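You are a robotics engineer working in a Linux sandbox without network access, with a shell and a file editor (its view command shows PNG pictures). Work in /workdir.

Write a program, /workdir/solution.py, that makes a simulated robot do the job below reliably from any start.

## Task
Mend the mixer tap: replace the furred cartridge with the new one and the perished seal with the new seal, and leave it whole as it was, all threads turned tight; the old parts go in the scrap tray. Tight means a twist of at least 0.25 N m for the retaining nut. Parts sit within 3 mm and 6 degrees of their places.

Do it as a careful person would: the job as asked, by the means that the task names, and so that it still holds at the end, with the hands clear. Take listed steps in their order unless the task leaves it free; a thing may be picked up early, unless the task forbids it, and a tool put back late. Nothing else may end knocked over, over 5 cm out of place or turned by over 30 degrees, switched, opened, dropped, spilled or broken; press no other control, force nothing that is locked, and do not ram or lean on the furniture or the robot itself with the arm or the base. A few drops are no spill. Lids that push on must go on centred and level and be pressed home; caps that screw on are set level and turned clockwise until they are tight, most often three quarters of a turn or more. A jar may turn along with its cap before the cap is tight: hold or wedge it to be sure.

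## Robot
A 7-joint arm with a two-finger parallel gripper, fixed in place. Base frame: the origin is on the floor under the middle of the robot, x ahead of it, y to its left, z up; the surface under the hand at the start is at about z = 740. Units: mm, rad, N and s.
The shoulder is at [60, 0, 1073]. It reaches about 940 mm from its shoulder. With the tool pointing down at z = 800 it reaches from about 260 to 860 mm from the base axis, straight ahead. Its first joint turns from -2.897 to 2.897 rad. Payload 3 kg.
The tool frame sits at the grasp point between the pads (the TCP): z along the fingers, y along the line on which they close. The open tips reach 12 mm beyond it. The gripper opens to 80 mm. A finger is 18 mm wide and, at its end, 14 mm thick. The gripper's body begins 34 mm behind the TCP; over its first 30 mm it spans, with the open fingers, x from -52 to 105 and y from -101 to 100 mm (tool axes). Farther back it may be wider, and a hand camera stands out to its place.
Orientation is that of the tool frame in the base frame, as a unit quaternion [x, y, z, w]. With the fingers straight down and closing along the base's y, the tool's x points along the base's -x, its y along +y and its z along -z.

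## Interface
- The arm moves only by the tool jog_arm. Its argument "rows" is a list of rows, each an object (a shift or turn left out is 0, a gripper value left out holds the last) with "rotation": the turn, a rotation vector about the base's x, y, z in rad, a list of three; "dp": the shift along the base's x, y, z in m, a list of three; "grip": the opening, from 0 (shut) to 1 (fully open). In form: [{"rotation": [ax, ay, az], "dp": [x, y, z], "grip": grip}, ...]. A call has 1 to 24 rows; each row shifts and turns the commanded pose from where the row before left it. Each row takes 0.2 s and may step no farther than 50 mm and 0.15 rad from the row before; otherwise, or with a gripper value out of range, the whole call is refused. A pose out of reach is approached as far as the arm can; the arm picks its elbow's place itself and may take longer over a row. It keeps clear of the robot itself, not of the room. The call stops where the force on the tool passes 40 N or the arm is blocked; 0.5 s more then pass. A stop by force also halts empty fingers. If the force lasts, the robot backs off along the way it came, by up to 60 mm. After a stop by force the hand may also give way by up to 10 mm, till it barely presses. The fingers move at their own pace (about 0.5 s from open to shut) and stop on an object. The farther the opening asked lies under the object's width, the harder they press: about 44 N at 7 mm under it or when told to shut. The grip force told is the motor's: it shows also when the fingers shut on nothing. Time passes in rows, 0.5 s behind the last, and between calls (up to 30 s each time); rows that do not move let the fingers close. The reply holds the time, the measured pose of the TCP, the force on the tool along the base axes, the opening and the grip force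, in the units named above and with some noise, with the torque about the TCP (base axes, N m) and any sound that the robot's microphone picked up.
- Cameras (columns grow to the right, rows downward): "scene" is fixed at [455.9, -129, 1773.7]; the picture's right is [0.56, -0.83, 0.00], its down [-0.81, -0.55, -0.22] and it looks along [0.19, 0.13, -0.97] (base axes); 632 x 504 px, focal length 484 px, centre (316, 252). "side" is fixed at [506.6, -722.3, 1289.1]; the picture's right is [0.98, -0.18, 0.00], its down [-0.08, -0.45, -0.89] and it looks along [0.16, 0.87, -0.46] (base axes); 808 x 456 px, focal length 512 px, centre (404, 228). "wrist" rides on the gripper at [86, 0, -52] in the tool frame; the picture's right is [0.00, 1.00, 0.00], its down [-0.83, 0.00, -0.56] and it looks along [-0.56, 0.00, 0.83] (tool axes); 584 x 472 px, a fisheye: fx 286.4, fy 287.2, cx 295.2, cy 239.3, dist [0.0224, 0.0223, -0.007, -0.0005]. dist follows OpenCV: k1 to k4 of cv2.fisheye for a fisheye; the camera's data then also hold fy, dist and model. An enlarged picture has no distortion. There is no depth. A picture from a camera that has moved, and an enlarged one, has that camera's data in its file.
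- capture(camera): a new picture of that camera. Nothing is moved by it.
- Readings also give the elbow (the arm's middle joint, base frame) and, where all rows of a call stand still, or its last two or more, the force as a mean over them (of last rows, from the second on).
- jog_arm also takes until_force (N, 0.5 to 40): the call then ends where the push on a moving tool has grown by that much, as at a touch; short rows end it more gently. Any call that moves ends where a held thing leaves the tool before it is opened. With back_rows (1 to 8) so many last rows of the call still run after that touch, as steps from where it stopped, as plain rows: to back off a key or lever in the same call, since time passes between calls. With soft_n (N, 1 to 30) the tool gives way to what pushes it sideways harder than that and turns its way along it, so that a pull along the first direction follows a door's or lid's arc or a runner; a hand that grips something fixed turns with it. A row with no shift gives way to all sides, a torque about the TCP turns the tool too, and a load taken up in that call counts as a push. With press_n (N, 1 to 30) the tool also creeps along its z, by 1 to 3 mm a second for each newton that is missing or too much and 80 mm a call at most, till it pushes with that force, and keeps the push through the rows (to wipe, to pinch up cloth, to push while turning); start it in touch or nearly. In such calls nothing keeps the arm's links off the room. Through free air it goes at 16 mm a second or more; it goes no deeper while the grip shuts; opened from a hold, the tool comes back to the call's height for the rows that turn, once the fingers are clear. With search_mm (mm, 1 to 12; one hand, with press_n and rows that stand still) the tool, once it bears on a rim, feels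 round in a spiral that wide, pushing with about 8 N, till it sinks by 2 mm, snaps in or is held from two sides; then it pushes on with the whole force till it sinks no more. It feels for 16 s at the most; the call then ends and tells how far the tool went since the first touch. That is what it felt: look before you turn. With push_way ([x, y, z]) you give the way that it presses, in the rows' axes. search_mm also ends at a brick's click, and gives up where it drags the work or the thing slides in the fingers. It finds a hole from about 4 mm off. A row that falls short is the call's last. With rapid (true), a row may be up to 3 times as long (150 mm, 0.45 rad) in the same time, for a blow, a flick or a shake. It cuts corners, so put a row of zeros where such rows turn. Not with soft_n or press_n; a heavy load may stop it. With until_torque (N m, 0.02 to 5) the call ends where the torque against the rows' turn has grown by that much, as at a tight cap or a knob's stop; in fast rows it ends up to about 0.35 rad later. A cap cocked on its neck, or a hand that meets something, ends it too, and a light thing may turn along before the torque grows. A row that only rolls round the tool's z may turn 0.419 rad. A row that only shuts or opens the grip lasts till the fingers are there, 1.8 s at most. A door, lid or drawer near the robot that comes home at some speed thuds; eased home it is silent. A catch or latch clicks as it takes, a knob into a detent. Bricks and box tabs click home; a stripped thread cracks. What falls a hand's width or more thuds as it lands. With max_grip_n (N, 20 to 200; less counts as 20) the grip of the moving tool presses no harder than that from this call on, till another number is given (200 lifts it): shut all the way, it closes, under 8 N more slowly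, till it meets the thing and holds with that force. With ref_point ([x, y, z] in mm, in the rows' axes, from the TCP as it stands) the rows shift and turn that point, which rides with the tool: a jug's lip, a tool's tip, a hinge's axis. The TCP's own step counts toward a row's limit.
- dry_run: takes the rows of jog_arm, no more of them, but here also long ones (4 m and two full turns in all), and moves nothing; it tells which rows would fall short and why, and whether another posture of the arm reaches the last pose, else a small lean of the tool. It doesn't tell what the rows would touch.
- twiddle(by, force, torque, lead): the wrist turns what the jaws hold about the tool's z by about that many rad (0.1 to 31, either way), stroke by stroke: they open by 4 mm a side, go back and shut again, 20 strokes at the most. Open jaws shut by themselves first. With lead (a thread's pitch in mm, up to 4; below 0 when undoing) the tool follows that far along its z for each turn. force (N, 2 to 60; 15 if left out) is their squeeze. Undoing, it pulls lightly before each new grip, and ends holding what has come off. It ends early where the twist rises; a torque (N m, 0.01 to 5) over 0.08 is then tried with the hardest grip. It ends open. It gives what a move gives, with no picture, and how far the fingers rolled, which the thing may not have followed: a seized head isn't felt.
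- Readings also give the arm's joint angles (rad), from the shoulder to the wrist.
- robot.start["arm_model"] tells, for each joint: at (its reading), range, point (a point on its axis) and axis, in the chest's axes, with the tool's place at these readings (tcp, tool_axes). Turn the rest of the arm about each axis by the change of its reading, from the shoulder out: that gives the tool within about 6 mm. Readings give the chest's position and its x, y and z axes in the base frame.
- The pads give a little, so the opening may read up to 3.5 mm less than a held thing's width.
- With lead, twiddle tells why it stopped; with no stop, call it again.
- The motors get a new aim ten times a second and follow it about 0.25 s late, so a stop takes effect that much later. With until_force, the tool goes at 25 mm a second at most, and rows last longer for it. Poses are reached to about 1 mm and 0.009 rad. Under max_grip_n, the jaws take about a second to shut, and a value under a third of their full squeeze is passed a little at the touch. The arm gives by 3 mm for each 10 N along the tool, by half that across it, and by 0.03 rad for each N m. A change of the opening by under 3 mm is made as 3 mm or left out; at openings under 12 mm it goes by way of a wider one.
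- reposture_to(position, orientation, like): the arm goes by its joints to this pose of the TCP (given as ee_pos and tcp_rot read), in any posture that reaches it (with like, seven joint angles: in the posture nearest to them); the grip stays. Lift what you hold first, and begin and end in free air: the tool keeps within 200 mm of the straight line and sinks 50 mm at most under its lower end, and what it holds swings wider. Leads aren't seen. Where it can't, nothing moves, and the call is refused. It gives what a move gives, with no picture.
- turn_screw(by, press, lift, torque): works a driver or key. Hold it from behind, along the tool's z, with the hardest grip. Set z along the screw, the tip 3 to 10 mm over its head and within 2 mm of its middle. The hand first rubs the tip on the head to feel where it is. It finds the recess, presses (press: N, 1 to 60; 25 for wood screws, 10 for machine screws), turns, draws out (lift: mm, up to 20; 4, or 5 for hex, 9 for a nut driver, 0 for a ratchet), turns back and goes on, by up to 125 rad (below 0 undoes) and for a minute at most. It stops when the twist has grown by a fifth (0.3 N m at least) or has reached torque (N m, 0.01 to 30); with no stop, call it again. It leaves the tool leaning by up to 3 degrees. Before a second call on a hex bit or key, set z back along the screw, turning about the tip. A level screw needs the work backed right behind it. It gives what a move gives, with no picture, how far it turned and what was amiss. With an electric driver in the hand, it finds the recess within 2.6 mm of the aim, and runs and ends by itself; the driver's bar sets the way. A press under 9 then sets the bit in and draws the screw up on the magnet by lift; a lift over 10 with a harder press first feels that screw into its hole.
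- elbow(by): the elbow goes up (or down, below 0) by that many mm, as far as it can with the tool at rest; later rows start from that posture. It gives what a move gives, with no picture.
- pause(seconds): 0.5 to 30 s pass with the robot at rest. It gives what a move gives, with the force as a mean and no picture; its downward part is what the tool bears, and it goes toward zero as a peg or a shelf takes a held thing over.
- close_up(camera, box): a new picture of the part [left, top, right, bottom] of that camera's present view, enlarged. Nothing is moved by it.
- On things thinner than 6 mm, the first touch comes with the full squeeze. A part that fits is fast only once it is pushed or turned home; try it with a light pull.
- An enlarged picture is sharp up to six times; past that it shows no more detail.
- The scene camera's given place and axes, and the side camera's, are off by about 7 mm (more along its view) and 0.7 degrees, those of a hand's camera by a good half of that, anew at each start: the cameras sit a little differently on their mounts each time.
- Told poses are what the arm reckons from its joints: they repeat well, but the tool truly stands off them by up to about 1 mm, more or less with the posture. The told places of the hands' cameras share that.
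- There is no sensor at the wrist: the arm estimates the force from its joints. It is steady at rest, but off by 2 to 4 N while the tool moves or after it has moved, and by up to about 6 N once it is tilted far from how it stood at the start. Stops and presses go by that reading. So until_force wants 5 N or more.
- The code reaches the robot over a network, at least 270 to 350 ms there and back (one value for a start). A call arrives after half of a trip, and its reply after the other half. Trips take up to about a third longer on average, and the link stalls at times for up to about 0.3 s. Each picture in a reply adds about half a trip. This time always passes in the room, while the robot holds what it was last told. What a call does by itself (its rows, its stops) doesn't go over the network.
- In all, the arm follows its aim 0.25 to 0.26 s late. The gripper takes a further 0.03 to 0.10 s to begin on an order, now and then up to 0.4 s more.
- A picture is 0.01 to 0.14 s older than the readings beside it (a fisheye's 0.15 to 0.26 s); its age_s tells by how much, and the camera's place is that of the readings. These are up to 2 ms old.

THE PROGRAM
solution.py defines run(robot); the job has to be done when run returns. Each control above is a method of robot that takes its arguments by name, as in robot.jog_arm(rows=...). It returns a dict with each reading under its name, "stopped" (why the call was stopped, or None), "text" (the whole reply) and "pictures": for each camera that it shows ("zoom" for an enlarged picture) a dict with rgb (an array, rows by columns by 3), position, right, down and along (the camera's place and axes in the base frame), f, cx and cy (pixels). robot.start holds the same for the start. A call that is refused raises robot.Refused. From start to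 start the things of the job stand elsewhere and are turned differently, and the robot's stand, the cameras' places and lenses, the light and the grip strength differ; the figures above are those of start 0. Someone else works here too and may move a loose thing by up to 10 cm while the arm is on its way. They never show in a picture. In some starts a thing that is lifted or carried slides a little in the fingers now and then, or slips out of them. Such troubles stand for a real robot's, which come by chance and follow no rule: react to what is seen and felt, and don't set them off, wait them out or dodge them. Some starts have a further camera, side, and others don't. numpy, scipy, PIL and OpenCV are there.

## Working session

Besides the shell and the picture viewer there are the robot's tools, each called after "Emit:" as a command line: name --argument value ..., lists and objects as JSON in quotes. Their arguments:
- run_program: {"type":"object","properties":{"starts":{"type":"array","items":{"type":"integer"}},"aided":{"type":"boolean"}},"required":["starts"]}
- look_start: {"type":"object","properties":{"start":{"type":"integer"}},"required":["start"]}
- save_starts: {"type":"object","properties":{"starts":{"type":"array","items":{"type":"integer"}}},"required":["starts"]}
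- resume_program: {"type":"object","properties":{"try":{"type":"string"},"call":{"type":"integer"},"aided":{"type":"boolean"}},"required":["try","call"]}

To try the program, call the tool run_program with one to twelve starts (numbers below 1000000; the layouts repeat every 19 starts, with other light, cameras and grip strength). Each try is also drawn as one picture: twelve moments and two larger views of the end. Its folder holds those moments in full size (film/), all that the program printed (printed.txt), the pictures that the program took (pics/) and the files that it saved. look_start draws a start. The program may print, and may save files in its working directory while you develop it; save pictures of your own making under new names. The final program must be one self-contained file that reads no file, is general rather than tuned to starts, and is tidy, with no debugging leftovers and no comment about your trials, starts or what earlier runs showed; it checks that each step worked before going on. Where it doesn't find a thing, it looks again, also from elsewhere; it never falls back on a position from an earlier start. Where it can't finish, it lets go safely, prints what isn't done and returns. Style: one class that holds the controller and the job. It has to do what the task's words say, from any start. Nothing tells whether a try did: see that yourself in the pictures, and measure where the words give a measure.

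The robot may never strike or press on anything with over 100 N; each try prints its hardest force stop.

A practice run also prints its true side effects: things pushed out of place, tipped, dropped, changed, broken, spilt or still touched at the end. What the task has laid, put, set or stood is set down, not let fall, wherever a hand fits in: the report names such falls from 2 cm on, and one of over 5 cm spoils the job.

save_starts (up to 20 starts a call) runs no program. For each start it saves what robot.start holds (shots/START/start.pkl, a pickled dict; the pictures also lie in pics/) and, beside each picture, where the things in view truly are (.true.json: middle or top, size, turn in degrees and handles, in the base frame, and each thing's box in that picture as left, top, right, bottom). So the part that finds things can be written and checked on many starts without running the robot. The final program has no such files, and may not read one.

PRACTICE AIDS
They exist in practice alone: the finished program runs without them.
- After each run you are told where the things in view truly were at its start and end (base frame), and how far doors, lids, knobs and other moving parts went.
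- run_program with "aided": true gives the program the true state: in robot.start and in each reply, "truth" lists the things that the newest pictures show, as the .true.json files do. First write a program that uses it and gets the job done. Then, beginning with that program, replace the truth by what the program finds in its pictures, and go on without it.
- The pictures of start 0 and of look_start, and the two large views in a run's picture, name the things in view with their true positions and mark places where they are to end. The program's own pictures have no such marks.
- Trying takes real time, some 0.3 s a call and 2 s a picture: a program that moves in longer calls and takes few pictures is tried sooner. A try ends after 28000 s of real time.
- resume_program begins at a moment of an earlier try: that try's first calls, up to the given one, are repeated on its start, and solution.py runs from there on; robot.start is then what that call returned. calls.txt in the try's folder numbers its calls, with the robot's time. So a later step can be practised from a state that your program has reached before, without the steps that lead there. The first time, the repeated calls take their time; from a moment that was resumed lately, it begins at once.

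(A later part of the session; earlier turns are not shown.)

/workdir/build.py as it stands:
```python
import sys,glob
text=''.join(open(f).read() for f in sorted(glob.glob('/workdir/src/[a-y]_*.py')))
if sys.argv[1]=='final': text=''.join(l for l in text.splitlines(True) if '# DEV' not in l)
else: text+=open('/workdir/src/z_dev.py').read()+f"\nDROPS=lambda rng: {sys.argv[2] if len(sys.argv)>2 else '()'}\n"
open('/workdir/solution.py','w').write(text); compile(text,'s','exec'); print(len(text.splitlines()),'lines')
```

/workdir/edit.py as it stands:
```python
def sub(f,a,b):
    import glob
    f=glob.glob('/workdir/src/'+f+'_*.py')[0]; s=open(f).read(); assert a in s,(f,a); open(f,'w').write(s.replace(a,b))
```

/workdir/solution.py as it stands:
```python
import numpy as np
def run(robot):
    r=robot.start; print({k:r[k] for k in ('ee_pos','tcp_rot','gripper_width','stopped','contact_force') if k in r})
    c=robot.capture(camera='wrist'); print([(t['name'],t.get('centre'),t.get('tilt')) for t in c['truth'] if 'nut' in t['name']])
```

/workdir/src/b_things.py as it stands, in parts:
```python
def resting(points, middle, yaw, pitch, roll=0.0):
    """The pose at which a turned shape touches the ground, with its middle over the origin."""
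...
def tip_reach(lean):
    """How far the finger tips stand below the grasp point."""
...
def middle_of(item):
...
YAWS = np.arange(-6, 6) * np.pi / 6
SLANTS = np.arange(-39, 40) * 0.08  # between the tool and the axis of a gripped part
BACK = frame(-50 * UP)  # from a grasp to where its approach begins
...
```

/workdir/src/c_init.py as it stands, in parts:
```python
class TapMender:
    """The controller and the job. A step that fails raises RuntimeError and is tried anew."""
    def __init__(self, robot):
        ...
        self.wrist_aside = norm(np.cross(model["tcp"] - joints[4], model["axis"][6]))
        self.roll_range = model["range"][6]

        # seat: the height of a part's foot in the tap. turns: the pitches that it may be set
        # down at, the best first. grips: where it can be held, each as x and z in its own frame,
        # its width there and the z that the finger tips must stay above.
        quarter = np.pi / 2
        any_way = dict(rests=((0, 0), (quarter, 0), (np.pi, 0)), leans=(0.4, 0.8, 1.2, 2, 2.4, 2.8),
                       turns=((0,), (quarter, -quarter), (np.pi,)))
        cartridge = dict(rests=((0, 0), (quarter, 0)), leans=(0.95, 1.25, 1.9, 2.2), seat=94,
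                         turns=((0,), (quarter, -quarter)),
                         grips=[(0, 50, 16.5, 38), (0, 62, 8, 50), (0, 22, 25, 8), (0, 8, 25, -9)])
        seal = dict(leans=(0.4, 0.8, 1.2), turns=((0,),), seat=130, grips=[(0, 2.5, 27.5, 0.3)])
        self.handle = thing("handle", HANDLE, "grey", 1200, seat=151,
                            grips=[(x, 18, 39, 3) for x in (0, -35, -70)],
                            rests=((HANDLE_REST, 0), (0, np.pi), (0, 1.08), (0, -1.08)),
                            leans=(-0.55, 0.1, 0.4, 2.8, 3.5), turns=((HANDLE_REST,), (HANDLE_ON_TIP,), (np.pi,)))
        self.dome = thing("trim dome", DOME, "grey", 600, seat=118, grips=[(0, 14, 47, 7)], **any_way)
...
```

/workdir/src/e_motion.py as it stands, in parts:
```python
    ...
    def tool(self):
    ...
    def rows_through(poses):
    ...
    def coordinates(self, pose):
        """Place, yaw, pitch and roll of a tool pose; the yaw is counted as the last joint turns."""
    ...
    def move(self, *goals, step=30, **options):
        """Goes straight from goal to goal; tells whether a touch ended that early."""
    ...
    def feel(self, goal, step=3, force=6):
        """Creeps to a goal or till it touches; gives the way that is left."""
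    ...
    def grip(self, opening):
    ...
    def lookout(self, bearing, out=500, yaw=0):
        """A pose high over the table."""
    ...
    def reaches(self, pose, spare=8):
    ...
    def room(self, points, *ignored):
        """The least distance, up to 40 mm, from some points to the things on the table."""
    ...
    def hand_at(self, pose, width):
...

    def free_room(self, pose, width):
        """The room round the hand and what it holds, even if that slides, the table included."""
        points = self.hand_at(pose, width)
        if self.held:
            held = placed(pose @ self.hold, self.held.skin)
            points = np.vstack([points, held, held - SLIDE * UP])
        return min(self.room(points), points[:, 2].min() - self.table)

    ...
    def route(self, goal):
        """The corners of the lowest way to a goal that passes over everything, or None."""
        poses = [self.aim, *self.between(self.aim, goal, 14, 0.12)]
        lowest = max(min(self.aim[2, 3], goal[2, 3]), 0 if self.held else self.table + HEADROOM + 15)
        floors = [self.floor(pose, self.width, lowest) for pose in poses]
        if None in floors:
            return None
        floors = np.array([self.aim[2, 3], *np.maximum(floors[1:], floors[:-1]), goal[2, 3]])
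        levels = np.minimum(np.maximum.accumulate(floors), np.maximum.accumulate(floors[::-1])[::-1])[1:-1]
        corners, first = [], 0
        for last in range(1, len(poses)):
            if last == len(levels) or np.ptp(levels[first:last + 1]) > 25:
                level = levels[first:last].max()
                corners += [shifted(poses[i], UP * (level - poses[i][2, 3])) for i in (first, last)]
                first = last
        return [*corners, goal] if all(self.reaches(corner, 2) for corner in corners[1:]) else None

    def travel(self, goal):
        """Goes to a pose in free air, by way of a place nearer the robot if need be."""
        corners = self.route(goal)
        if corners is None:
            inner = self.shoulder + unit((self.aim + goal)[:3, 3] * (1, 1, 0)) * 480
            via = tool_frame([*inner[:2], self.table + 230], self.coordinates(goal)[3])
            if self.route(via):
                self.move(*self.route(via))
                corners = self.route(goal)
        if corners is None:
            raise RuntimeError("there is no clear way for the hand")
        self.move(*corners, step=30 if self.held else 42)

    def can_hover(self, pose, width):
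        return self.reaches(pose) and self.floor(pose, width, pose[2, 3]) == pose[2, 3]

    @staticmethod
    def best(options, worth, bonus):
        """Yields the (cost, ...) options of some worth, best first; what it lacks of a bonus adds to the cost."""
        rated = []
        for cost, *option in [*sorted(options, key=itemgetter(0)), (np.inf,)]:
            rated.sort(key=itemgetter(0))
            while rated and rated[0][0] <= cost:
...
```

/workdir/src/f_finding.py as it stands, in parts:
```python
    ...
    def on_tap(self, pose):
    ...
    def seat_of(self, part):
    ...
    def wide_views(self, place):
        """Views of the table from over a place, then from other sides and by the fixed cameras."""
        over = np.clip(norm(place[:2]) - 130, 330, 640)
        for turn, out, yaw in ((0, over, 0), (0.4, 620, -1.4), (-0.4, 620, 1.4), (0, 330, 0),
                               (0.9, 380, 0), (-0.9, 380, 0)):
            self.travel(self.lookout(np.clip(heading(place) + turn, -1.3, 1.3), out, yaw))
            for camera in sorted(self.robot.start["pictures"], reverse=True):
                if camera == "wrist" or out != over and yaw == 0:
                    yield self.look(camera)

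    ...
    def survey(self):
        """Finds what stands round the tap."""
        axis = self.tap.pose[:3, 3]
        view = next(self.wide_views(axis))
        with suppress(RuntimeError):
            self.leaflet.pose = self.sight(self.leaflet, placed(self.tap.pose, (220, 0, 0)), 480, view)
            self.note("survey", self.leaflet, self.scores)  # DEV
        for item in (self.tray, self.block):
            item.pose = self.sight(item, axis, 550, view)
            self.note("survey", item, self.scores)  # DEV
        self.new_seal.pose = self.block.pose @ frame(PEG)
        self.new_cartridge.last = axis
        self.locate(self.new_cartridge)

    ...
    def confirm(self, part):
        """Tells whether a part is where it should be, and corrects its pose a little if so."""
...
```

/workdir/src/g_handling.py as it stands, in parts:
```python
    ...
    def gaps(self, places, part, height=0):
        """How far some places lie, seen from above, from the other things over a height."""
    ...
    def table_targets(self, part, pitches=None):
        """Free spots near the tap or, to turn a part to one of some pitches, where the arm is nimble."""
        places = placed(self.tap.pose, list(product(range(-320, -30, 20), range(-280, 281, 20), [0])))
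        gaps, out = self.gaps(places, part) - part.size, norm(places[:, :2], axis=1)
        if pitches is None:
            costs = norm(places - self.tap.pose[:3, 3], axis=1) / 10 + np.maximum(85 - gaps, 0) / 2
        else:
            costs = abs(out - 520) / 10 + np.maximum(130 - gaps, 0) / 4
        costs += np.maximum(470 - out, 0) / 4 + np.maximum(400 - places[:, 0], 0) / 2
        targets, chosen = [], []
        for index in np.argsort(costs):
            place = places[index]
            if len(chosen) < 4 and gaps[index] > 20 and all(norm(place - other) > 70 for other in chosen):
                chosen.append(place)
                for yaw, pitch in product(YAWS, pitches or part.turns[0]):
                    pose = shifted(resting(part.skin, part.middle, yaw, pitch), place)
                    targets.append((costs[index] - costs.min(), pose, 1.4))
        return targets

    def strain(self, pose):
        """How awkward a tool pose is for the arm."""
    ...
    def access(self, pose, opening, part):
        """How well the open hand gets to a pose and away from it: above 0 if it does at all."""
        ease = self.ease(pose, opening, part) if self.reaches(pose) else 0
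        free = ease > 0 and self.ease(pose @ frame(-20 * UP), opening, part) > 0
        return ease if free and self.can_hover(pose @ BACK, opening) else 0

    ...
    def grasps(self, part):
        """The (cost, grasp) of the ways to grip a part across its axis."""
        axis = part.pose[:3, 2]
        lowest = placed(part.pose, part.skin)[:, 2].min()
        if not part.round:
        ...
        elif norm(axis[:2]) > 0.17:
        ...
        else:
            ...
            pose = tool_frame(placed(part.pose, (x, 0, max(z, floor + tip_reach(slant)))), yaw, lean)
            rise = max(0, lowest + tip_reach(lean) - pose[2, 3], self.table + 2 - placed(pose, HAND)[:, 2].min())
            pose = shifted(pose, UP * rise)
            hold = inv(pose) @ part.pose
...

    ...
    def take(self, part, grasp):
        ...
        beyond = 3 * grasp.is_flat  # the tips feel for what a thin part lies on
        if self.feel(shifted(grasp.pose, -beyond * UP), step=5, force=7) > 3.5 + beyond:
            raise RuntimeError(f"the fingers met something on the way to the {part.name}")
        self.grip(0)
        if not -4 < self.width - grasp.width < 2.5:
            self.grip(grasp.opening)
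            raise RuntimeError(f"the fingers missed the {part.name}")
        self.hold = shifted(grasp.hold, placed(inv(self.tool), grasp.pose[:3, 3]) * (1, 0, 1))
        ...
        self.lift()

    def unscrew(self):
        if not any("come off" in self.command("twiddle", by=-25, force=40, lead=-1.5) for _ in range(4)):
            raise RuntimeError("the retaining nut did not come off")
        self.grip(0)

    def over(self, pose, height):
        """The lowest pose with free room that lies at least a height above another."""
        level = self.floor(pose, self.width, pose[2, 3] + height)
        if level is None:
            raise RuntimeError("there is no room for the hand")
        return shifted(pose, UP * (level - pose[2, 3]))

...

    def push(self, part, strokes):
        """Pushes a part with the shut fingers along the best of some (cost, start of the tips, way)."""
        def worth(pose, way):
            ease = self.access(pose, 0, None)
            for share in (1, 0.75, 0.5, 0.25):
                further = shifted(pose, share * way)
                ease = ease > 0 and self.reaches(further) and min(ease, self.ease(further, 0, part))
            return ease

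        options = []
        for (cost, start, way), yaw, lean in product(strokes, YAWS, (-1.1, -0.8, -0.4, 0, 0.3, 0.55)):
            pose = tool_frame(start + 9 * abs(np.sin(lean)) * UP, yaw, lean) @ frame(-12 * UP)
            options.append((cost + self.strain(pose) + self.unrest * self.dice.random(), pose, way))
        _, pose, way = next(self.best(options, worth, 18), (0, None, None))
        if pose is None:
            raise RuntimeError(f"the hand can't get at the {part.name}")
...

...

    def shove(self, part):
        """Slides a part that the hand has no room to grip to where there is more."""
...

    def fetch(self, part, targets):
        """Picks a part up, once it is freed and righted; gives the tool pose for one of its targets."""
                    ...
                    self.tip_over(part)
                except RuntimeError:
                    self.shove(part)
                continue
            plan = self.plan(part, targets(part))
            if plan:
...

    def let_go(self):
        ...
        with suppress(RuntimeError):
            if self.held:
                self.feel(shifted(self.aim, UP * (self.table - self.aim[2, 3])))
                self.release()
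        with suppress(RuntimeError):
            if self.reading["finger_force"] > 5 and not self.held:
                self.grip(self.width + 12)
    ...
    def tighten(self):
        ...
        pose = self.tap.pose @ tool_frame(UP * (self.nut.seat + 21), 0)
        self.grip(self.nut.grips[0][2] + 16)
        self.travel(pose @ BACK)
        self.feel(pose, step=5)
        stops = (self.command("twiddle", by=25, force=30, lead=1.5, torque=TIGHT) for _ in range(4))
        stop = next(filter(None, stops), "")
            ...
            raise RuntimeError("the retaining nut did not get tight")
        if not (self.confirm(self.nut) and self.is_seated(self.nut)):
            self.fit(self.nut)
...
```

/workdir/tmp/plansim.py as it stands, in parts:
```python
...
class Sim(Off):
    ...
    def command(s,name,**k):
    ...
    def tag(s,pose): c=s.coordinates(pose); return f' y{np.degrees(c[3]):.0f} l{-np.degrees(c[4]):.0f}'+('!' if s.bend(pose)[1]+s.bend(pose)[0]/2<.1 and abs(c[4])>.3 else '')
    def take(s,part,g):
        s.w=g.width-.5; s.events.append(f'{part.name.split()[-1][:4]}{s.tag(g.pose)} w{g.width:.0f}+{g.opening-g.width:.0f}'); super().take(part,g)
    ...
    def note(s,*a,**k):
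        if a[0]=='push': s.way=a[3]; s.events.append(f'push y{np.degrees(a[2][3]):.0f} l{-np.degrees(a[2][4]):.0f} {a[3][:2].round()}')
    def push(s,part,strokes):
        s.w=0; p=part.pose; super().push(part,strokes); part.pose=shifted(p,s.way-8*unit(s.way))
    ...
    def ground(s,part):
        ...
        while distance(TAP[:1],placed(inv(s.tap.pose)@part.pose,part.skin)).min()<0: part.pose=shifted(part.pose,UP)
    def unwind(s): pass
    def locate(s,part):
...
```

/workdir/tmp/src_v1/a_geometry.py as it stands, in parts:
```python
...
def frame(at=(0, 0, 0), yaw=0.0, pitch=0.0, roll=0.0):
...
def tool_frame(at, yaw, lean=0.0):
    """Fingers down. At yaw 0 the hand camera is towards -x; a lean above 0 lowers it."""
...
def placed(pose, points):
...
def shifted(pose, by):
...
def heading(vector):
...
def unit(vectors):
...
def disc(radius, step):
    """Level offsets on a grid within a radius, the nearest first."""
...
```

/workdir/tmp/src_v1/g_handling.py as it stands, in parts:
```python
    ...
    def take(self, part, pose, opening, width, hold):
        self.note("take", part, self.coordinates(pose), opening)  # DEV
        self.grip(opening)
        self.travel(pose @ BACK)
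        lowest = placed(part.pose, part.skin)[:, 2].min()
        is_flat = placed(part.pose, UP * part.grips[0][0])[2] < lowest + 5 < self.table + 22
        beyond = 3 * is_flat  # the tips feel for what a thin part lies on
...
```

View /workdir/runs/032_start23/film.png

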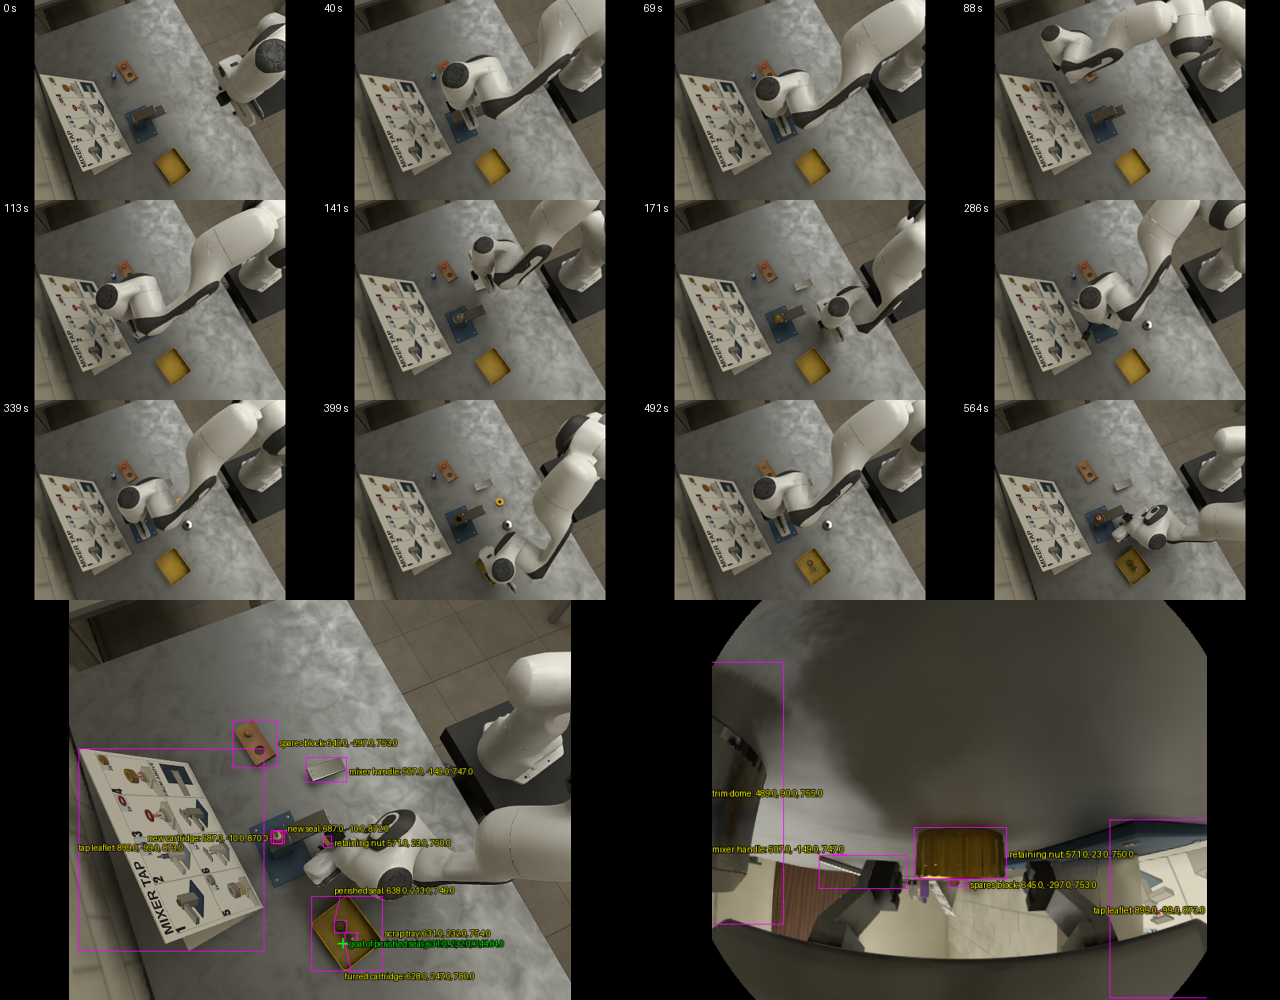

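```bash
cd /workdir && python3 build.py final && cat >> solution.py <<'E'


def run(robot):
    m=TapMender(robot); np.set_printoptions(precision=1,suppress=True)
    m.grip(40)
    for deg in (0,25,30,35,40,47,55,65,75,0,-40,-50,-56,-62,-70,-78):
        p=tool_frame((430,0,900),np.pi/2*0.999 if deg>0 else 0.9,np.radians(deg))
        low=m.hand_at(p,40)[:,2].min()-740
        try:
            m.move(shifted(m.aim,UP*(940-m.aim[2,3])),shifted(p,40*UP),shifted(p,-UP*(low-22)))
            left=m.feel(shifted(p,-UP*(low+25)),step=1,force=6)
        except RuntimeError as e: print(deg,e); continue
        P=m.hand_at(m.tool,40); i=P[:,2].argmin()
        print(deg,'tcp',round(m.tool[2,3]-740,1),'model gap',round(P[i,2]-740,1),placed(inv(m.tool),P[i]),round(left))
    m.move(shifted(m.aim,100*UP))
E
```

```text
1350 lines
```

Emit:
run_program --starts '[21]' --aided true

```text
start 21: the program ran to its end; ended at 169 s after 39 calls; force stops 0; side effects: none; picture: runs/033_start21/film.png
truly, at the start (base frame, mm): new cartridge middle [772.0, -61.0, 776.0], turned 175.0 degrees; new seal middle [669.0, -153.0, 765.0], turned -82.0 degrees; trim dome middle [788.0, 90.0, 873.0], turned -90.0 degrees; mixer handle middle [759.0, 90.0, 902.0], turned -90.0 degrees; scrap top [778.0, 352.0, 744.0], turned -85.0 degrees
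truly, at the end (base frame, mm): new cartridge middle [772.0, -61.0, 776.0], turned 175.0 degrees; new seal middle [669.0, -153.0, 765.0], turned -82.0 degrees; trim dome middle [788.0, 90.0, 873.0], turned -90.0 degrees; mixer handle middle [759.0, 90.0, 902.0], turned -90.0 degrees; scrap top [778.0, 352.0, 744.0], turned -85.0 degrees; spares block middle [665.0, -125.0, 753.0], turned -82.0 degrees
0 tcp 12.3 model gap 0.2 [  8. -34.  12.] 25
25 tcp 14.6 model gap -0.2 [  9. -33.  12.] 25
30 tcp 14.9 model gap -0.1 [ 9. 33. 12.] 25
35 tcp 15.0 model gap -1.6 [ 77.  15. -34.] 24
40 tcp 23.1 model gap -1.9 [104. -15. -54.] 23
47 tcp 35.5 model gap -3.3 [104.  15. -54.] 21
55 tcp 49.8 model gap -4.6 [104.  15. -54.] 21
65 tcp 69.7 model gap -1.9 [104.  15. -54.] 23
75 tcp 87.3 model gap 0.6 [104. -15. -54.] 26
0 tcp 12.4 model gap 0.3 [ 9. 33. 12.] 25
-40 tcp 15.4 model gap 0.4 [-9. 33. 12.] 25
-50 tcp 14.9 model gap 0.3 [-9. 33. 12.] 25
-56 tcp 18.2 model gap 0.2 [-52.  21. -45.] 25
-62 tcp 25.2 model gap 0.2 [-52. -21. -45.] 25
-70 tcp 33.8 model gap 0.4 [-52.  21. -45.] 25
-78 tcp 41.6 model gap 0.3 [-52.  21. -45.] 25
```

```bash
cd /workdir && rm -rf tmp/src_v2 && cp -r src tmp/src_v2 && python3 - <<'E'
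from edit import sub
import re,glob
def between(f,a,b,new):
    f=glob.glob('/workdir/src/'+f+'_*.py')[0]; s=open(f).read(); i=s.index(a); j=s.index(b,i); open(f,'w').write(s[:i]+new+s[j:])
open('edit.py','a').write('''
def between(f,a,b,new):
    import glob
    f=glob.glob('/workdir/src/'+f+'_*.py')[0]; s=open(f).read(); i=s.index(a); j=s.index(b,i); open(f,'w').write(s[:i]+new+s[j:])
''')
between('e','        levels = np.minimum(np.max','    def can_hover','''        levels = np.minimum(np.maximum.accumulate(floors), np.maximum.accumulate(floors[::-1])[::-1])[1:-1]
        for least in np.linspace(lowest, floors.max(), 4):
            levels, corners, first = np.maximum(levels, least), [], 0
            for last in range(1, len(poses)):
                if last == len(levels) or np.ptp(levels[first:last + 1]) > 25:
                    level = levels[first:last].max()
                    corners += [shifted(poses[i], UP * (level - poses[i][2, 3])) for i in (first, last)]
                    first = last
            if all(self.reaches(corner, 2) for corner in corners[1:]):
                return [*corners, goal]
        return None

    def go(self, goal):
        """Takes the route to a goal; tells whether there is one."""
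        corners = self.route(goal)
        if corners:
            self.move(*corners, step=30 if self.held else 42)
        return bool(corners)

    def travel(self, goal):
        """Goes to a pose in free air. Parts are carried round the spout, not along it."""
        near, far = sorted((inv(self.tap.pose) @ pose for pose in (self.aim, goal)),
                           key=lambda pose: norm(pose[:2, 3])) if self.held else (None, None)
        if self.held and norm(near[:2, 3]) < 30 and norm(far[:2, 3]) > 130:
            self.go(self.tap.pose @ shifted(near, (-45, np.copysign(105, far[1, 3]), 0)))
        if not self.go(goal):
            inner = self.shoulder + unit((self.aim + goal)[:3, 3] * (1, 1, 0)) * 480
            if not (self.go(tool_frame([*inner[:2], self.table + 230], self.coordinates(goal)[3])) and self.go(goal)):
                raise RuntimeError("there is no clear way for the hand")

''')
sub('e','''        near, far = sorted((inv(self.tap.pose) @ pose for pose in (self.aim, goal)),
                           key=lambda pose: norm(pose[:2, 3])) if self.held else (None, None)
        if self.held and norm(near[:2, 3]) < 30 and norm(far[:2, 3]) > 130:
            self.go(self.tap.pose @ shifted(near, (-45, np.copysign(105, far[1, 3]), 0)))
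''','''        if self.held:
            near, far = sorted(inv(self.tap.pose) @ [self.aim, goal], key=lambda pose: norm(pose[:2, 3]))
            if norm(near[:2, 3]) < 30 and norm(far[:2, 3]) > 130:
                self.go(self.tap.pose @ shifted(near, (-45, np.copysign(105, far[1, 3]), 0)))
''')
sub('f','''        over = np.clip(norm(place[:2]) - 130, 330, 640)''','''        over = np.clip(norm(place[:2]) - 130, 360, 640)''')
sub('f','''            self.travel(self.lookout(np.clip(heading(place) + turn, -1.3, 1.3), out, yaw))
''','''            with suppress(RuntimeError):
                self.travel(self.lookout(np.clip(heading(place) + turn, -1.3, 1.3), out, yaw))
''')
sub('g','''        free = ease > 0 and self.ease(pose @ frame(-20 * UP), opening, part) > 0
''','''        free = ease > 0 and all(self.ease(pose @ frame(-back * UP), opening, part) > 0 for back in (20, 10, 35))
''')
between('g','    def unscrew','    def over','''    def unscrew(self):
        for attempt in range(6):
            self.command("twiddle", by=-5 if attempt else -16, force=40, lead=-1.5)
            if attempt:
                self.grip(0)
                if not self.feel(shifted(self.aim, 6 * UP), step=1.5, force=8):
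                    return
        raise RuntimeError("the retaining nut did not come off")

''')
between('g','        stops = (self.command("twiddle", by=25','        if not (self.confirm(self.nut)','''        for turn in (17, 5, 5):
            if self.command("twiddle", by=turn, force=30, lead=1.5):
                break
        self.command("twiddle", by=2.5, force=30, torque=TIGHT)
        self.grip(0)
        rolls = [{"rotation": [0, 0, -0.015]}] * 20
        is_tight = any(self.command("jog_arm", rows=rolls, until_torque=0.8 * TIGHT) for _ in range(3))
        self.note("tight", is_tight, self.reading["stopped"])  # DEV
        self.grip(opening)
        self.move(self.aim @ BACK, step=15)
        self.nut.pose = self.seat_of(self.nut)
        if not is_tight:
            raise RuntimeError("the retaining nut did not get tight")
''')
sub('g','''        self.grip(self.nut.grips[0][2] + 16)
''','''        opening = self.nut.grips[0][2] + 16
        self.grip(opening)
''')
sub('c',"turns=((0,), (quarter, -quarter), (np.pi,)))\n        cartridge","turns=((0, 0.3, -0.3, 0.6, -0.6), (quarter, -quarter, 1.8, -1.8), (np.pi,)))\n        cartridge")
sub('g',"""                for yaw, pitch in product(YAWS, pitches or part.turns[0]):
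                    pose = shifted(resting(part.skin, part.middle, yaw, pitch), place)
                    targets.append((costs[index] - costs.min(), pose, 1.4))""","""                for yaw, pitch in product(YAWS, pitches):
                    pose = shifted(resting(part.skin, part.middle, yaw, pitch), place)
                    targets.append((costs[index] - costs.min() + 80 * (abs(pitch) - abs(pitches[0])), pose, 1.4))""")
sub('g',"""            costs = norm(places - self.tap.pose[:3, 3], axis=1) / 10 + np.maximum(85 - gaps, 0) / 2
""","""            costs = norm(places - self.tap.pose[:3, 3], axis=1) / 10 + np.maximum(85 - gaps, 0) / 2
            pitches = part.turns[0]
""")
sub('g',"step=5, force=7) > 3.5 + beyond:","step=5, force=7) > 7:")
between('g','    def shove','    def fetch','''    def ways_out(self, part):
        """The (cost, level shift) that slide a part to where the hand has more room."""
        points, ways = placed(part.pose, part.skin), disc(90, 25)
        places = middle_of(part) + ways
        costs = (np.maximum(110 - self.gaps(places, part, 45), 0) + np.maximum(45 - self.gaps(places, part, 10), 0)
                 + np.maximum(abs(norm(places[:, :2], axis=1) - 560) - 170, 0))
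        return [(cost, way) for cost, way in zip(costs, ways) if cost < costs[0] - 5 and all(
            self.room(points + share * way + 2 * UP, part) > -1 for share in (0.25, 0.5, 0.75, 1))]

    def can_sweep(self, pose, width, part, way):
        poses = [shifted(pose, share * way) for share in (1, 0.5, 0.75, 0.25)]
        return all(self.reaches(pose) and self.ease(pose, width, part) > 0 for pose in poses)

    def drag(self, part):
        """Pinches a part where there is no room for a proper grip and drags it out; tells whether it could."""
        points, ways = placed(part.pose, part.skin), sorted(self.ways_out(part), key=itemgetter(0))
        options = []
        for grip, yaw, lean, back in product(part.grips, np.r_[YAWS, YAWS + np.pi / 12], LEANS, (0, 6)):
            at = (*placed(part.pose, (grip[0], 0, grip[1]))[:2], points[:, 2].min() + tip_reach(lean))
            pose = self.off_table(frame(at, yaw) @ tool_frame((-back * np.sign(lean), 0, 0), 0, lean))
            x, y, z = placed(inv(pose), points).T
            opening = 2 * abs(y[abs(x) < 13]).max() + 7
            if opening < OPEN and z[abs(x) < 9].min() < 9:
                options.append((self.strain(pose) + 3 * back + opening / 4 + self.unrest * self.dice.random(),
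                                pose, opening))
        for _, pose, opening in self.best(options, lambda *option: self.access(*option, part), 18):
            for _, way in ways:
                if self.can_sweep(pose, opening, part, way):
                    self.note("drag", part, self.coordinates(pose), way, opening)  # DEV
                    if self.reach_in(pose, opening):
                        self.grip(0)
                        self.feel(shifted(self.aim, 2 * UP))
                        self.feel(shifted(self.aim, way), step=4, force=9)
                        self.feel(shifted(self.aim, -10 * UP))
                        part.pose = shifted(part.pose, (self.tool - pose)[:3, 3])
                        self.grip(opening)
                    self.move(self.aim @ BACK, step=10)
                    return True
        return False

    def shove(self, part):
        """Pushes a part that the hand has no room to pinch to where there is more."""
        points, middle = placed(part.pose, part.skin), middle_of(part)
        longest = part.pose[:3, :3] @ (np.eye(3)[part.half.argmax()] * (part.half.max() - part.half[1]))
        strokes = []
        for (cost, way), share, aside in product(self.ways_out(part), (0, -1, 1), (0, -7, 7)):
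            if share == 0 or norm(longest) > 10:
                ahead, left = unit(way), np.cross(UP, unit(way))
                aim = middle + share * longest + aside * left
                near = points[abs((points - aim) @ left) < 10]
                start = aim + ahead * (((near - aim) @ ahead).min() - 20)
                start[2] = near[:, 2].min() + min(0.3 * np.ptp(near[:, 2]), 8)
                strokes.append((cost + 25 * abs(share) + 2 * abs(aside), start, way + 8 * ahead))
        self.push(part, strokes)

''')
between('g','    def push','        if pose is None:','''    def push(self, part, strokes):
        """Pushes a part with the shut fingers along the best of some (cost, start of the tips, way)."""
        def worth(pose, way):
            ease = self.access(pose, 0, None)
            return ease > 0 and self.can_sweep(pose, 0, part, way) and ease

        options, top = [], placed(part.pose, part.skin)[:, 2].max()
        for (cost, start, way), yaw, lean in product(strokes, YAWS, LEANS):
            pose = self.off_table(tool_frame(start + 9 * abs(np.sin(lean)) * UP, yaw, lean) @ frame(-12 * UP))
            if pose[2, 3] - tip_reach(lean) < (start[2] + top) / 2:
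                options.append((cost + self.strain(pose) + self.unrest * self.dice.random(), pose, way))
        _, pose, way = next(self.best(options, worth, 18), (0, None, None))
''')
sub('g','''        self.grip(0)
        self.travel(pose @ BACK)
        if self.feel(pose, step=5, force=7) < 5:
''','''        if self.reach_in(pose, 0):
''')
between('g','    def take(','        self.grip(0)\n        if not -4','''    def reach_in(self, pose, opening):
        """Brings the fingers to a pose along their length; tells whether they got there."""
        self.grip(opening)
        self.travel(pose @ BACK)
        return self.feel(pose, step=5, force=7) < 7

    def take(self, part, grasp):
        self.note("take", part, self.coordinates(grasp.pose), grasp.opening)  # DEV
        beyond = 3 * grasp.is_flat  # the tips feel for what a thin part lies on
        if not self.reach_in(shifted(grasp.pose, -beyond * UP), grasp.opening):
            raise RuntimeError(f"the fingers met something on the way to the {part.name}")
''')
sub('g','''        self.grip(opening)
        self.travel(pose @ BACK)
        self.feel(pose, step=5)
''','''        if not self.reach_in(pose, opening):
            raise RuntimeError("the fingers met something on the way to the retaining nut")
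''')
sub('g','''            else:
                self.shove(part)
        raise''','''            elif not self.drag(part):
                self.shove(part)
        raise''')
sub('g','''                except RuntimeError:
                    self.shove(part)
''','''                except RuntimeError:
                    if not self.drag(part):
                        self.shove(part)
''')
sub('g','''            rise = max(0, lowest + tip_reach(lean) - pose[2, 3], self.table + 2 - placed(pose, HAND)[:, 2].min())
''','''            rise = max(lowest + tip_reach(lean), self.off_table(pose)[2, 3]) - pose[2, 3]
''')
sub('e','''    def free_room(''','''    def off_table(self, pose):
        """A pose, raised as far as the body of the leaning hand needs."""
        return shifted(pose, UP * max(self.table + 2 - placed(pose, HAND)[:, 2].min(), 0))

    def free_room(''')
sub('b','SLANTS =','LEANS = (-1.1, -0.85, -0.45, 0, 0.3, 0.55, 0.68, 0.76)\nSLANTS =')
s=open('tmp/plansim.py').read()
s=s.replace("        if a[0]=='push':","        if a[0]=='drag': s.w=a[4]-10; s.events.append(f'DRAG y{np.degrees(a[2][3]):.0f} l{-np.degrees(a[2][4]):.0f} {a[3][:2].round()}')\n        if a[0]=='push':")
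s=s.replace("    def unwind(s)","""    def drag(s,part):
        r=super().drag(part); s.ground(part); return r
    def release(s):
        p=s.held; super().release()
        if p in (s.nut,s.dome) and not s.on_tap(p.pose):
            c=p.pose[2,2]; p.pose=shifted(resting(p.skin,p.middle,heading(p.pose[:,2]),0 if c>.5 else np.pi if c<-.5 else np.pi/2),[*middle_of(p)[:2],740])
    def unwind(s)""")
open('tmp/plansim.py','w').write(s)
E
export OMP_NUM_THREADS=1 OPENBLAS_NUM_THREADS=1; (timeout 570 python3 tmp/cover.py 0 60 > tmp/c1.txt 2>&1 & timeout 570 python3 tmp/cover.py 60 60 > tmp/c2.txt 2>&1; wait); cat tmp/c[12].txt | wc -l;  grep -hv " ok " tmp/c[12].txt | sed "s/the hand can't get at the [a-z ]*//; s/the [a-z ]* could not be gripped the right way/LOOP/" | cut -c1-200
```

```text
39
Traceback (most recent call last):
  File "/workdir/tmp/cover.py", line 14, in <module>
    try: f(p); ok='ok'
         ~^^^
  File "/workdir/tmp/plansim.py", line 58, in scrap
    def scrap(s,part): goal=s.fetch(part,s.tray_targets); s.travel(s.over(goal,70)); s.set_down(goal)
                            ~~~~~~~^^^^^^^^^^^^^^^^^^^^^
  File "<string>", line 1274, in fetch
  File "/workdir/tmp/plansim.py", line 44, in drag
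    r=super().drag(part); s.ground(part); return r
  File "<string>", line 1219, in drag
ValueError: zero-size array to reduction operation maximum which has no identity
60 L3 fit retaining nut t90 [-93.  43.] h-160 FAIL 12s 
Traceback (most recent call last):
  File "/workdir/tmp/cover.py", line 14, in <module>
    try: f(p); ok='ok'
         ~^^^
  File "/workdir/tmp/plansim.py", line 59, in fit
    def fit(s,part): goal=s.fetch(part,s.seat_targets); s.travel(s.over(goal,30)); s.move(goal); s.events[-1]+=f'>FIT{s.tag(goal)}'; s.release()
                          ~~~~~~~^^^^^^^^^^^^^^^^^^^^^
  File "<string>", line 1274, in fetch
  File "/workdir/tmp/plansim.py", line 44, in drag
    r=super().drag(part); s.ground(part); return r
  File "<string>", line 1220, in drag
ValueError: zero-size array to reduction operation minimum which has no identity
```

```bash
cd /workdir && python3 - <<'E'
from edit import sub
sub('g','abs(y[abs(x) < 13]).max() + 7','abs(y[abs(x) < 13]).max(initial=0) + 7')
sub('g','if opening < OPEN and z[abs(x) < 9].min() < 9:','if opening < OPEN and (z[abs(x) < 9] < 9).any():')
E
cat > tmp/cov.sh <<'E'
export OMP_NUM_THREADS=1 OPENBLAS_NUM_THREADS=1; python3 tmp/cover.py $1 $2 > tmp/c1.txt 2>&1 & python3 tmp/cover.py $(($1+$2)) $2 > tmp/c2.txt 2>&1; wait
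cat tmp/c[12].txt | wc -l;  grep -hv " ok " tmp/c[12].txt | sed "s/the hand can't get at the [a-z ]*//; s/the [a-z ]* could not be gripped the right way/LOOP/" | cut -c1-200
E
sh tmp/cov.sh 0 60
```

```text
Still running in the background as job /tmp/bash_jobs.1000/5a11eba01494 (pid 6283).
```

```bash
cd /workdir && python3 - <<'E'
from edit import *
between('z','    def travel','def run','''    def go(s, goal):
        c = s.armed and s.held and s.route(goal)
        if c and s.rng.random() < 0.6:
            s.armed = False; poses = [s.aim]
            for g in c: poses += s.between(poses[-1], g, 30)
            rows = s.rows_through(poses)[:24]; k = int(s.rng.uniform(0.1, 0.9) * len(rows)); rows = rows[:k + 2]
            rows[k]['grip'] = (s.width + 10) / 80; s.aim = poses[len(rows)]
            s.note('INJECT', s.held, placed(inv(s.tap.pose), poses[k][:3, 3]))
            s.command('jog_arm', rows=rows); s.grip(0)
        return super().go(goal)


''')
E
python3 build.py dev "set(rng.choice(np.arange(1,15),4,replace=False))"
```

```text
1503 lines
```

Emit:
run_program --starts '[19,20,21,22,25,27]' --aided true

```text
start 19: the program ran to its end; ended at 1113 s after 523 calls; force stops 0; side effects: none; picture: runs/034_start19/film.png
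truly, at the start (base frame, mm): new cartridge middle [637.0, -55.0, 776.0], turned 141.0 degrees; new seal middle [639.0, -239.0, 765.0], turned -99.0 degrees; trim dome middle [738.0, 40.0, 873.0], turned -90.0 degrees; mixer handle middle [709.0, 40.0, 902.0], turned -90.0 degrees; scrap top [763.0, 311.0, 744.0], turned -92.0 degrees
truly, at the end (base frame, mm): new cartridge middle [738.0, 39.0, 870.0], turned 81.0 degrees; new seal middle [874.0, -219.0, 752.0], turned -29.0 degrees; retaining nut middle [519.0, -103.0, 750.0], turned -123.0 degrees; trim dome middle [498.0, 36.0, 755.0], turned -91.0 degrees; mixer handle middle [555.0, 196.0, 747.0], turned 90.0 degrees; furred cartridge middle [758.0, 332.0, 756.0], turned 89.0 degrees; perished seal middle [761.0, 293.0, 746.0], turned -32.0 degrees; scrap top [761.0, 312.0, 744.0], turned -92.0 degrees; spares block middle [643.0, -212.0, 753.0], turned -99.0 degrees
Looking for the new cartridge.
Setback: the handle slipped out of the fingers.
Looking for the handle.
Setback: the furred cartridge slipped out of the fingers.
Looking for the furred cartridge.
Setback: the new seal has slid too far in the fingers.
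Looking for the new seal.
Setback: the new seal is nowhere to be seen.
Looking for the new seal.
Setback: the new seal is nowhere to be seen.
Looking for the new seal.
Setback: the new seal is nowhere to be seen.
Looking for the new seal.
Setback: the new seal is nowhere to be seen.
Looking for the new seal.
Setback: the new seal is nowhere to be seen.
Looking for the new seal.
Setback: the new seal is nowhere to be seen.
Looking for the new seal.
Setback: the new seal is nowhere to be seen.
Not done: fit the new seal, fit the retaining nut, tighten the retaining nut, fit the trim dome, fit the handle, check the scrap tray.

start 20: the program ran to its end; ended at 1853 s after 368 calls; force stops 0; side effects: none; picture: runs/034_start20/film.png
truly, at the start (base frame, mm): new cartridge middle [627.0, -241.0, 776.0], turned -157.0 degrees; new seal middle [597.0, -152.0, 765.0], turned -127.0 degrees; trim dome middle [688.0, 40.0, 873.0], turned -90.0 degrees; mixer handle middle [659.0, 40.0, 902.0], turned -90.0 degrees; scrap top [699.0, 355.0, 744.0], turned -68.0 degrees
truly, at the end (base frame, mm): new cartridge middle [627.0, -241.0, 776.0], turned -157.0 degrees; new seal middle [597.0, -152.0, 765.0], turned -127.0 degrees; trim dome middle [688.0, 40.0, 873.0], turned -90.0 degrees; mixer handle middle [555.0, 214.0, 759.0], turned -89.0 degrees; furred cartridge middle [688.0, 40.0, 870.0], turned -90.0 degrees; scrap top [699.0, 355.0, 744.0], turned -68.0 degrees; spares block middle [613.0, -129.0, 753.0], turned -127.0 degrees
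Looking for the new cartridge.
Setback: the handle slipped out of the fingers.
Looking for the handle.
Setback: the handle slipped out of the fingers.
Looking for the handle.
Setback: the arm did not get through: out of reach.
Looking for the handle.
Setback: the arm did not get through: out of reach.
Looking for the handle.
Setback: the arm did not get through: out of reach.
Looking for the handle.
Setback: the arm did not get through: out of reach.
Looking for the handle.
Setback: the arm did not get through: out of reach.
Looking for the handle.
Setback: the arm did not get through: out of reach.
Not done: take off the handle, take off the trim dome, take off the retaining nut, scrap the perished seal, scrap the furred cartridge, fit the new cartridge, fit the new seal, fit the retaining nut, tighten the retaining nut, fit the trim dome, fit the handle, check the scrap tray.

start 21: the program ran to its end; ended at 676 s after 259 calls; force stops 1, the hardest at 40 N; side effects: none; picture: runs/034_start21/film.png
truly, at the start (base frame, mm): new cartridge middle [772.0, -61.0, 776.0], turned 175.0 degrees; new seal middle [669.0, -153.0, 765.0], turned -82.0 degrees; trim dome middle [788.0, 90.0, 873.0], turned -90.0 degrees; mixer handle middle [759.0, 90.0, 902.0], turned -90.0 degrees; scrap top [778.0, 352.0, 744.0], turned -85.0 degrees
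truly, at the end (base frame, mm): new cartridge middle [772.0, -61.0, 776.0], turned 175.0 degrees; new seal middle [669.0, -153.0, 765.0], turned -82.0 degrees; retaining nut middle [509.0, -49.0, 750.0], turned 132.0 degrees; trim dome middle [548.0, 88.0, 755.0], turned -90.0 degrees; mixer handle middle [608.0, 231.0, 747.0], turned -89.0 degrees; furred cartridge middle [788.0, 89.0, 870.0], turned -90.0 degrees; perished seal middle [781.0, 335.0, 746.0], turned 50.0 degrees; scrap top [779.0, 352.0, 744.0], turned -85.0 degrees; spares block middle [665.0, -125.0, 753.0], turned -82.0 degrees
Looking for the new cartridge.
Setback: the retaining nut slipped out of the fingers.
Looking for the retaining nut.
Looking for the perished seal.
Setback: the perished seal is not in the scrap tray.
Setback: the perished seal found no footing.
Looking for the perished seal.
Setback: the hand can't get at the perished seal.
Setback: the hand can't get at the perished seal.
Setback: the hand can't get at the perished seal.
Setback: the hand can't get at the perished seal.
Setback: the hand can't get at the perished seal.
Setback: the hand can't get at the perished seal.
Not done: scrap the perished seal, scrap the furred cartridge, fit the new cartridge, fit the new seal, fit the retaining nut, tighten the retaining nut, fit the trim dome, fit the handle, check the scrap tray.

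start 22: the program ran to its end; ended at 1324 s after 432 calls; force stops 1, the hardest at 40 N; side effects: mx old was dropped, not set down; picture: runs/034_start22/film.png
truly, at the start (base frame, mm): new cartridge middle [742.0, -118.0, 776.0], turned -127.0 degrees; new seal middle [617.0, -127.0, 765.0], turned -58.0 degrees; trim dome middle [738.0, 40.0, 873.0], turned -90.0 degrees; mixer handle middle [709.0, 40.0, 902.0], turned -90.0 degrees; scrap top [630.0, 220.0, 744.0], turned -94.0 degrees
truly, at the end (base frame, mm): new cartridge middle [742.0, -118.0, 776.0], turned -127.0 degrees; new seal middle [617.0, -127.0, 765.0], turned -58.0 degrees; retaining nut middle [460.0, 199.0, 750.0], turned 89.0 degrees; trim dome middle [698.0, -240.0, 755.0], turned -90.0 degrees; mixer handle middle [478.0, 58.0, 747.0], turned -91.0 degrees; furred cartridge middle [835.0, 650.0, 753.0], turned 78.0 degrees; perished seal middle [632.0, 240.0, 746.0], turned -34.0 degrees; scrap top [631.0, 223.0, 744.0], turned -94.0 degrees; scrap tray middle [631.0, 223.0, 754.0], turned -94.0 degrees; spares block middle [602.0, -103.0, 753.0], turned -58.0 degrees
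Looking for the new cartridge.
Setback: the handle slipped out of the fingers.
Looking for the handle.
Setback: the arm did not get through: stopped in row 10: the force on the tool passed its limit at 40 N (the readings are from after the stop); the commanded pose is now the measured one.
Looking for the handle.
Setback: the furred cartridge slipped out of the fingers.
Looking for the furred cartridge.
Setback: the arm did not get through: out of reach.
Looking for the furred cartridge.
Setback: the arm did not get through: out of reach.
Looking for the furred cartridge.
Setback: the arm did not get through: out of reach.
Looking for the furred cartridge.
Setback: the arm did not get through: out of reach.
Looking for the furred cartridge.
Setback: the arm did not get through: out of reach.
Looking for the furred cartridge.
Setback: the arm did not get through: out of reach.
Looking for the furred cartridge.
Setback: the arm did not get through: out of reach.
Not done: scrap the furred cartridge, fit the new cartridge, fit the new seal, fit the retaining nut, tighten the retaining nut, fit the trim dome, fit the handle, check the scrap tray.

start 25: the program ran to its end; ended at 1085 s after 357 calls; force stops 0; side effects: none; picture: runs/034_start25/film.png
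truly, at the start (base frame, mm): new cartridge middle [642.0, -250.0, 776.0], turned -114.0 degrees; new seal middle [629.0, -142.0, 765.0], turned -81.0 degrees; trim dome middle [738.0, 140.0, 873.0], turned -90.0 degrees; mixer handle middle [709.0, 140.0, 902.0], turned -90.0 degrees; scrap top [805.0, 388.0, 744.0], turned -74.0 degrees
truly, at the end (base frame, mm): new cartridge middle [739.0, 140.0, 870.0], turned -114.0 degrees; new seal middle [738.0, 140.0, 872.0], turned -77.0 degrees; trim dome middle [738.0, 140.0, 873.0], turned -90.0 degrees; mixer handle middle [709.0, 140.0, 902.0], turned -90.0 degrees; furred cartridge middle [815.0, 355.0, 780.0], turned -73.0 degrees; perished seal middle [785.0, 383.0, 746.0], turned -73.0 degrees; scrap top [806.0, 389.0, 744.0], turned -74.0 degrees
Looking for the new cartridge.
Setback: the handle slipped out of the fingers.
Looking for the handle.
Looking for the handle.
Setback: the handle slipped out of the fingers.
Looking for the handle.
Setback: the handle slipped out of the fingers.
Looking for the handle.
The tap is mended.

start 27: the program ran to its end; ended at 976 s after 240 calls; force stops 1, the hardest at 40 N; side effects: none; picture: runs/034_start27/film.png
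truly, at the start (base frame, mm): new cartridge middle [503.0, -7.0, 776.0], turned -5.0 degrees; new seal middle [633.0, -157.0, 765.0], turned -99.0 degrees; trim dome middle [688.0, 40.0, 873.0], turned -90.0 degrees; mixer handle middle [659.0, 40.0, 902.0], turned -90.0 degrees; scrap top [600.0, 290.0, 744.0], turned -106.0 degrees; spares block middle [638.0, -129.0, 753.0], turned -99.0 degrees
truly, at the end (base frame, mm): new cartridge middle [503.0, -7.0, 776.0], turned -5.0 degrees; new seal middle [633.0, -157.0, 765.0], turned -99.0 degrees; trim dome middle [688.0, 40.0, 873.0], turned -90.0 degrees; mixer handle middle [432.0, -242.0, 789.0], turned -92.0 degrees; furred cartridge middle [688.0, 40.0, 870.0], turned -90.0 degrees; scrap top [600.0, 290.0, 744.0], turned -106.0 degrees
Looking for the new cartridge.
Setback: the handle slipped out of the fingers.
Looking for the handle.
Setback: the arm did not get through: out of reach.
Setback: the arm did not get through: out of reach.
Setback: the arm did not get through: stopped in row 10: the force on the tool passed its limit at 40 N (the readings are from after the stop); the commanded pose is now the measured one.
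Setback: the handle slipped out of the fingers.
Looking for the handle.
Setback: the arm did not get through: out of reach.
Looking for the handle.
Setback: the arm did not get through: out of reach.
Looking for the handle.
Setback: the arm did not get through: out of reach.
Not done: take off the handle, take off the trim dome, take off the retaining nut, scrap the perished seal, scrap the furred cartridge, fit the new cartridge, fit the new seal, fit the retaining nut, tighten the retaining nut, fit the trim dome, fit the handle, check the scrap tray.
```

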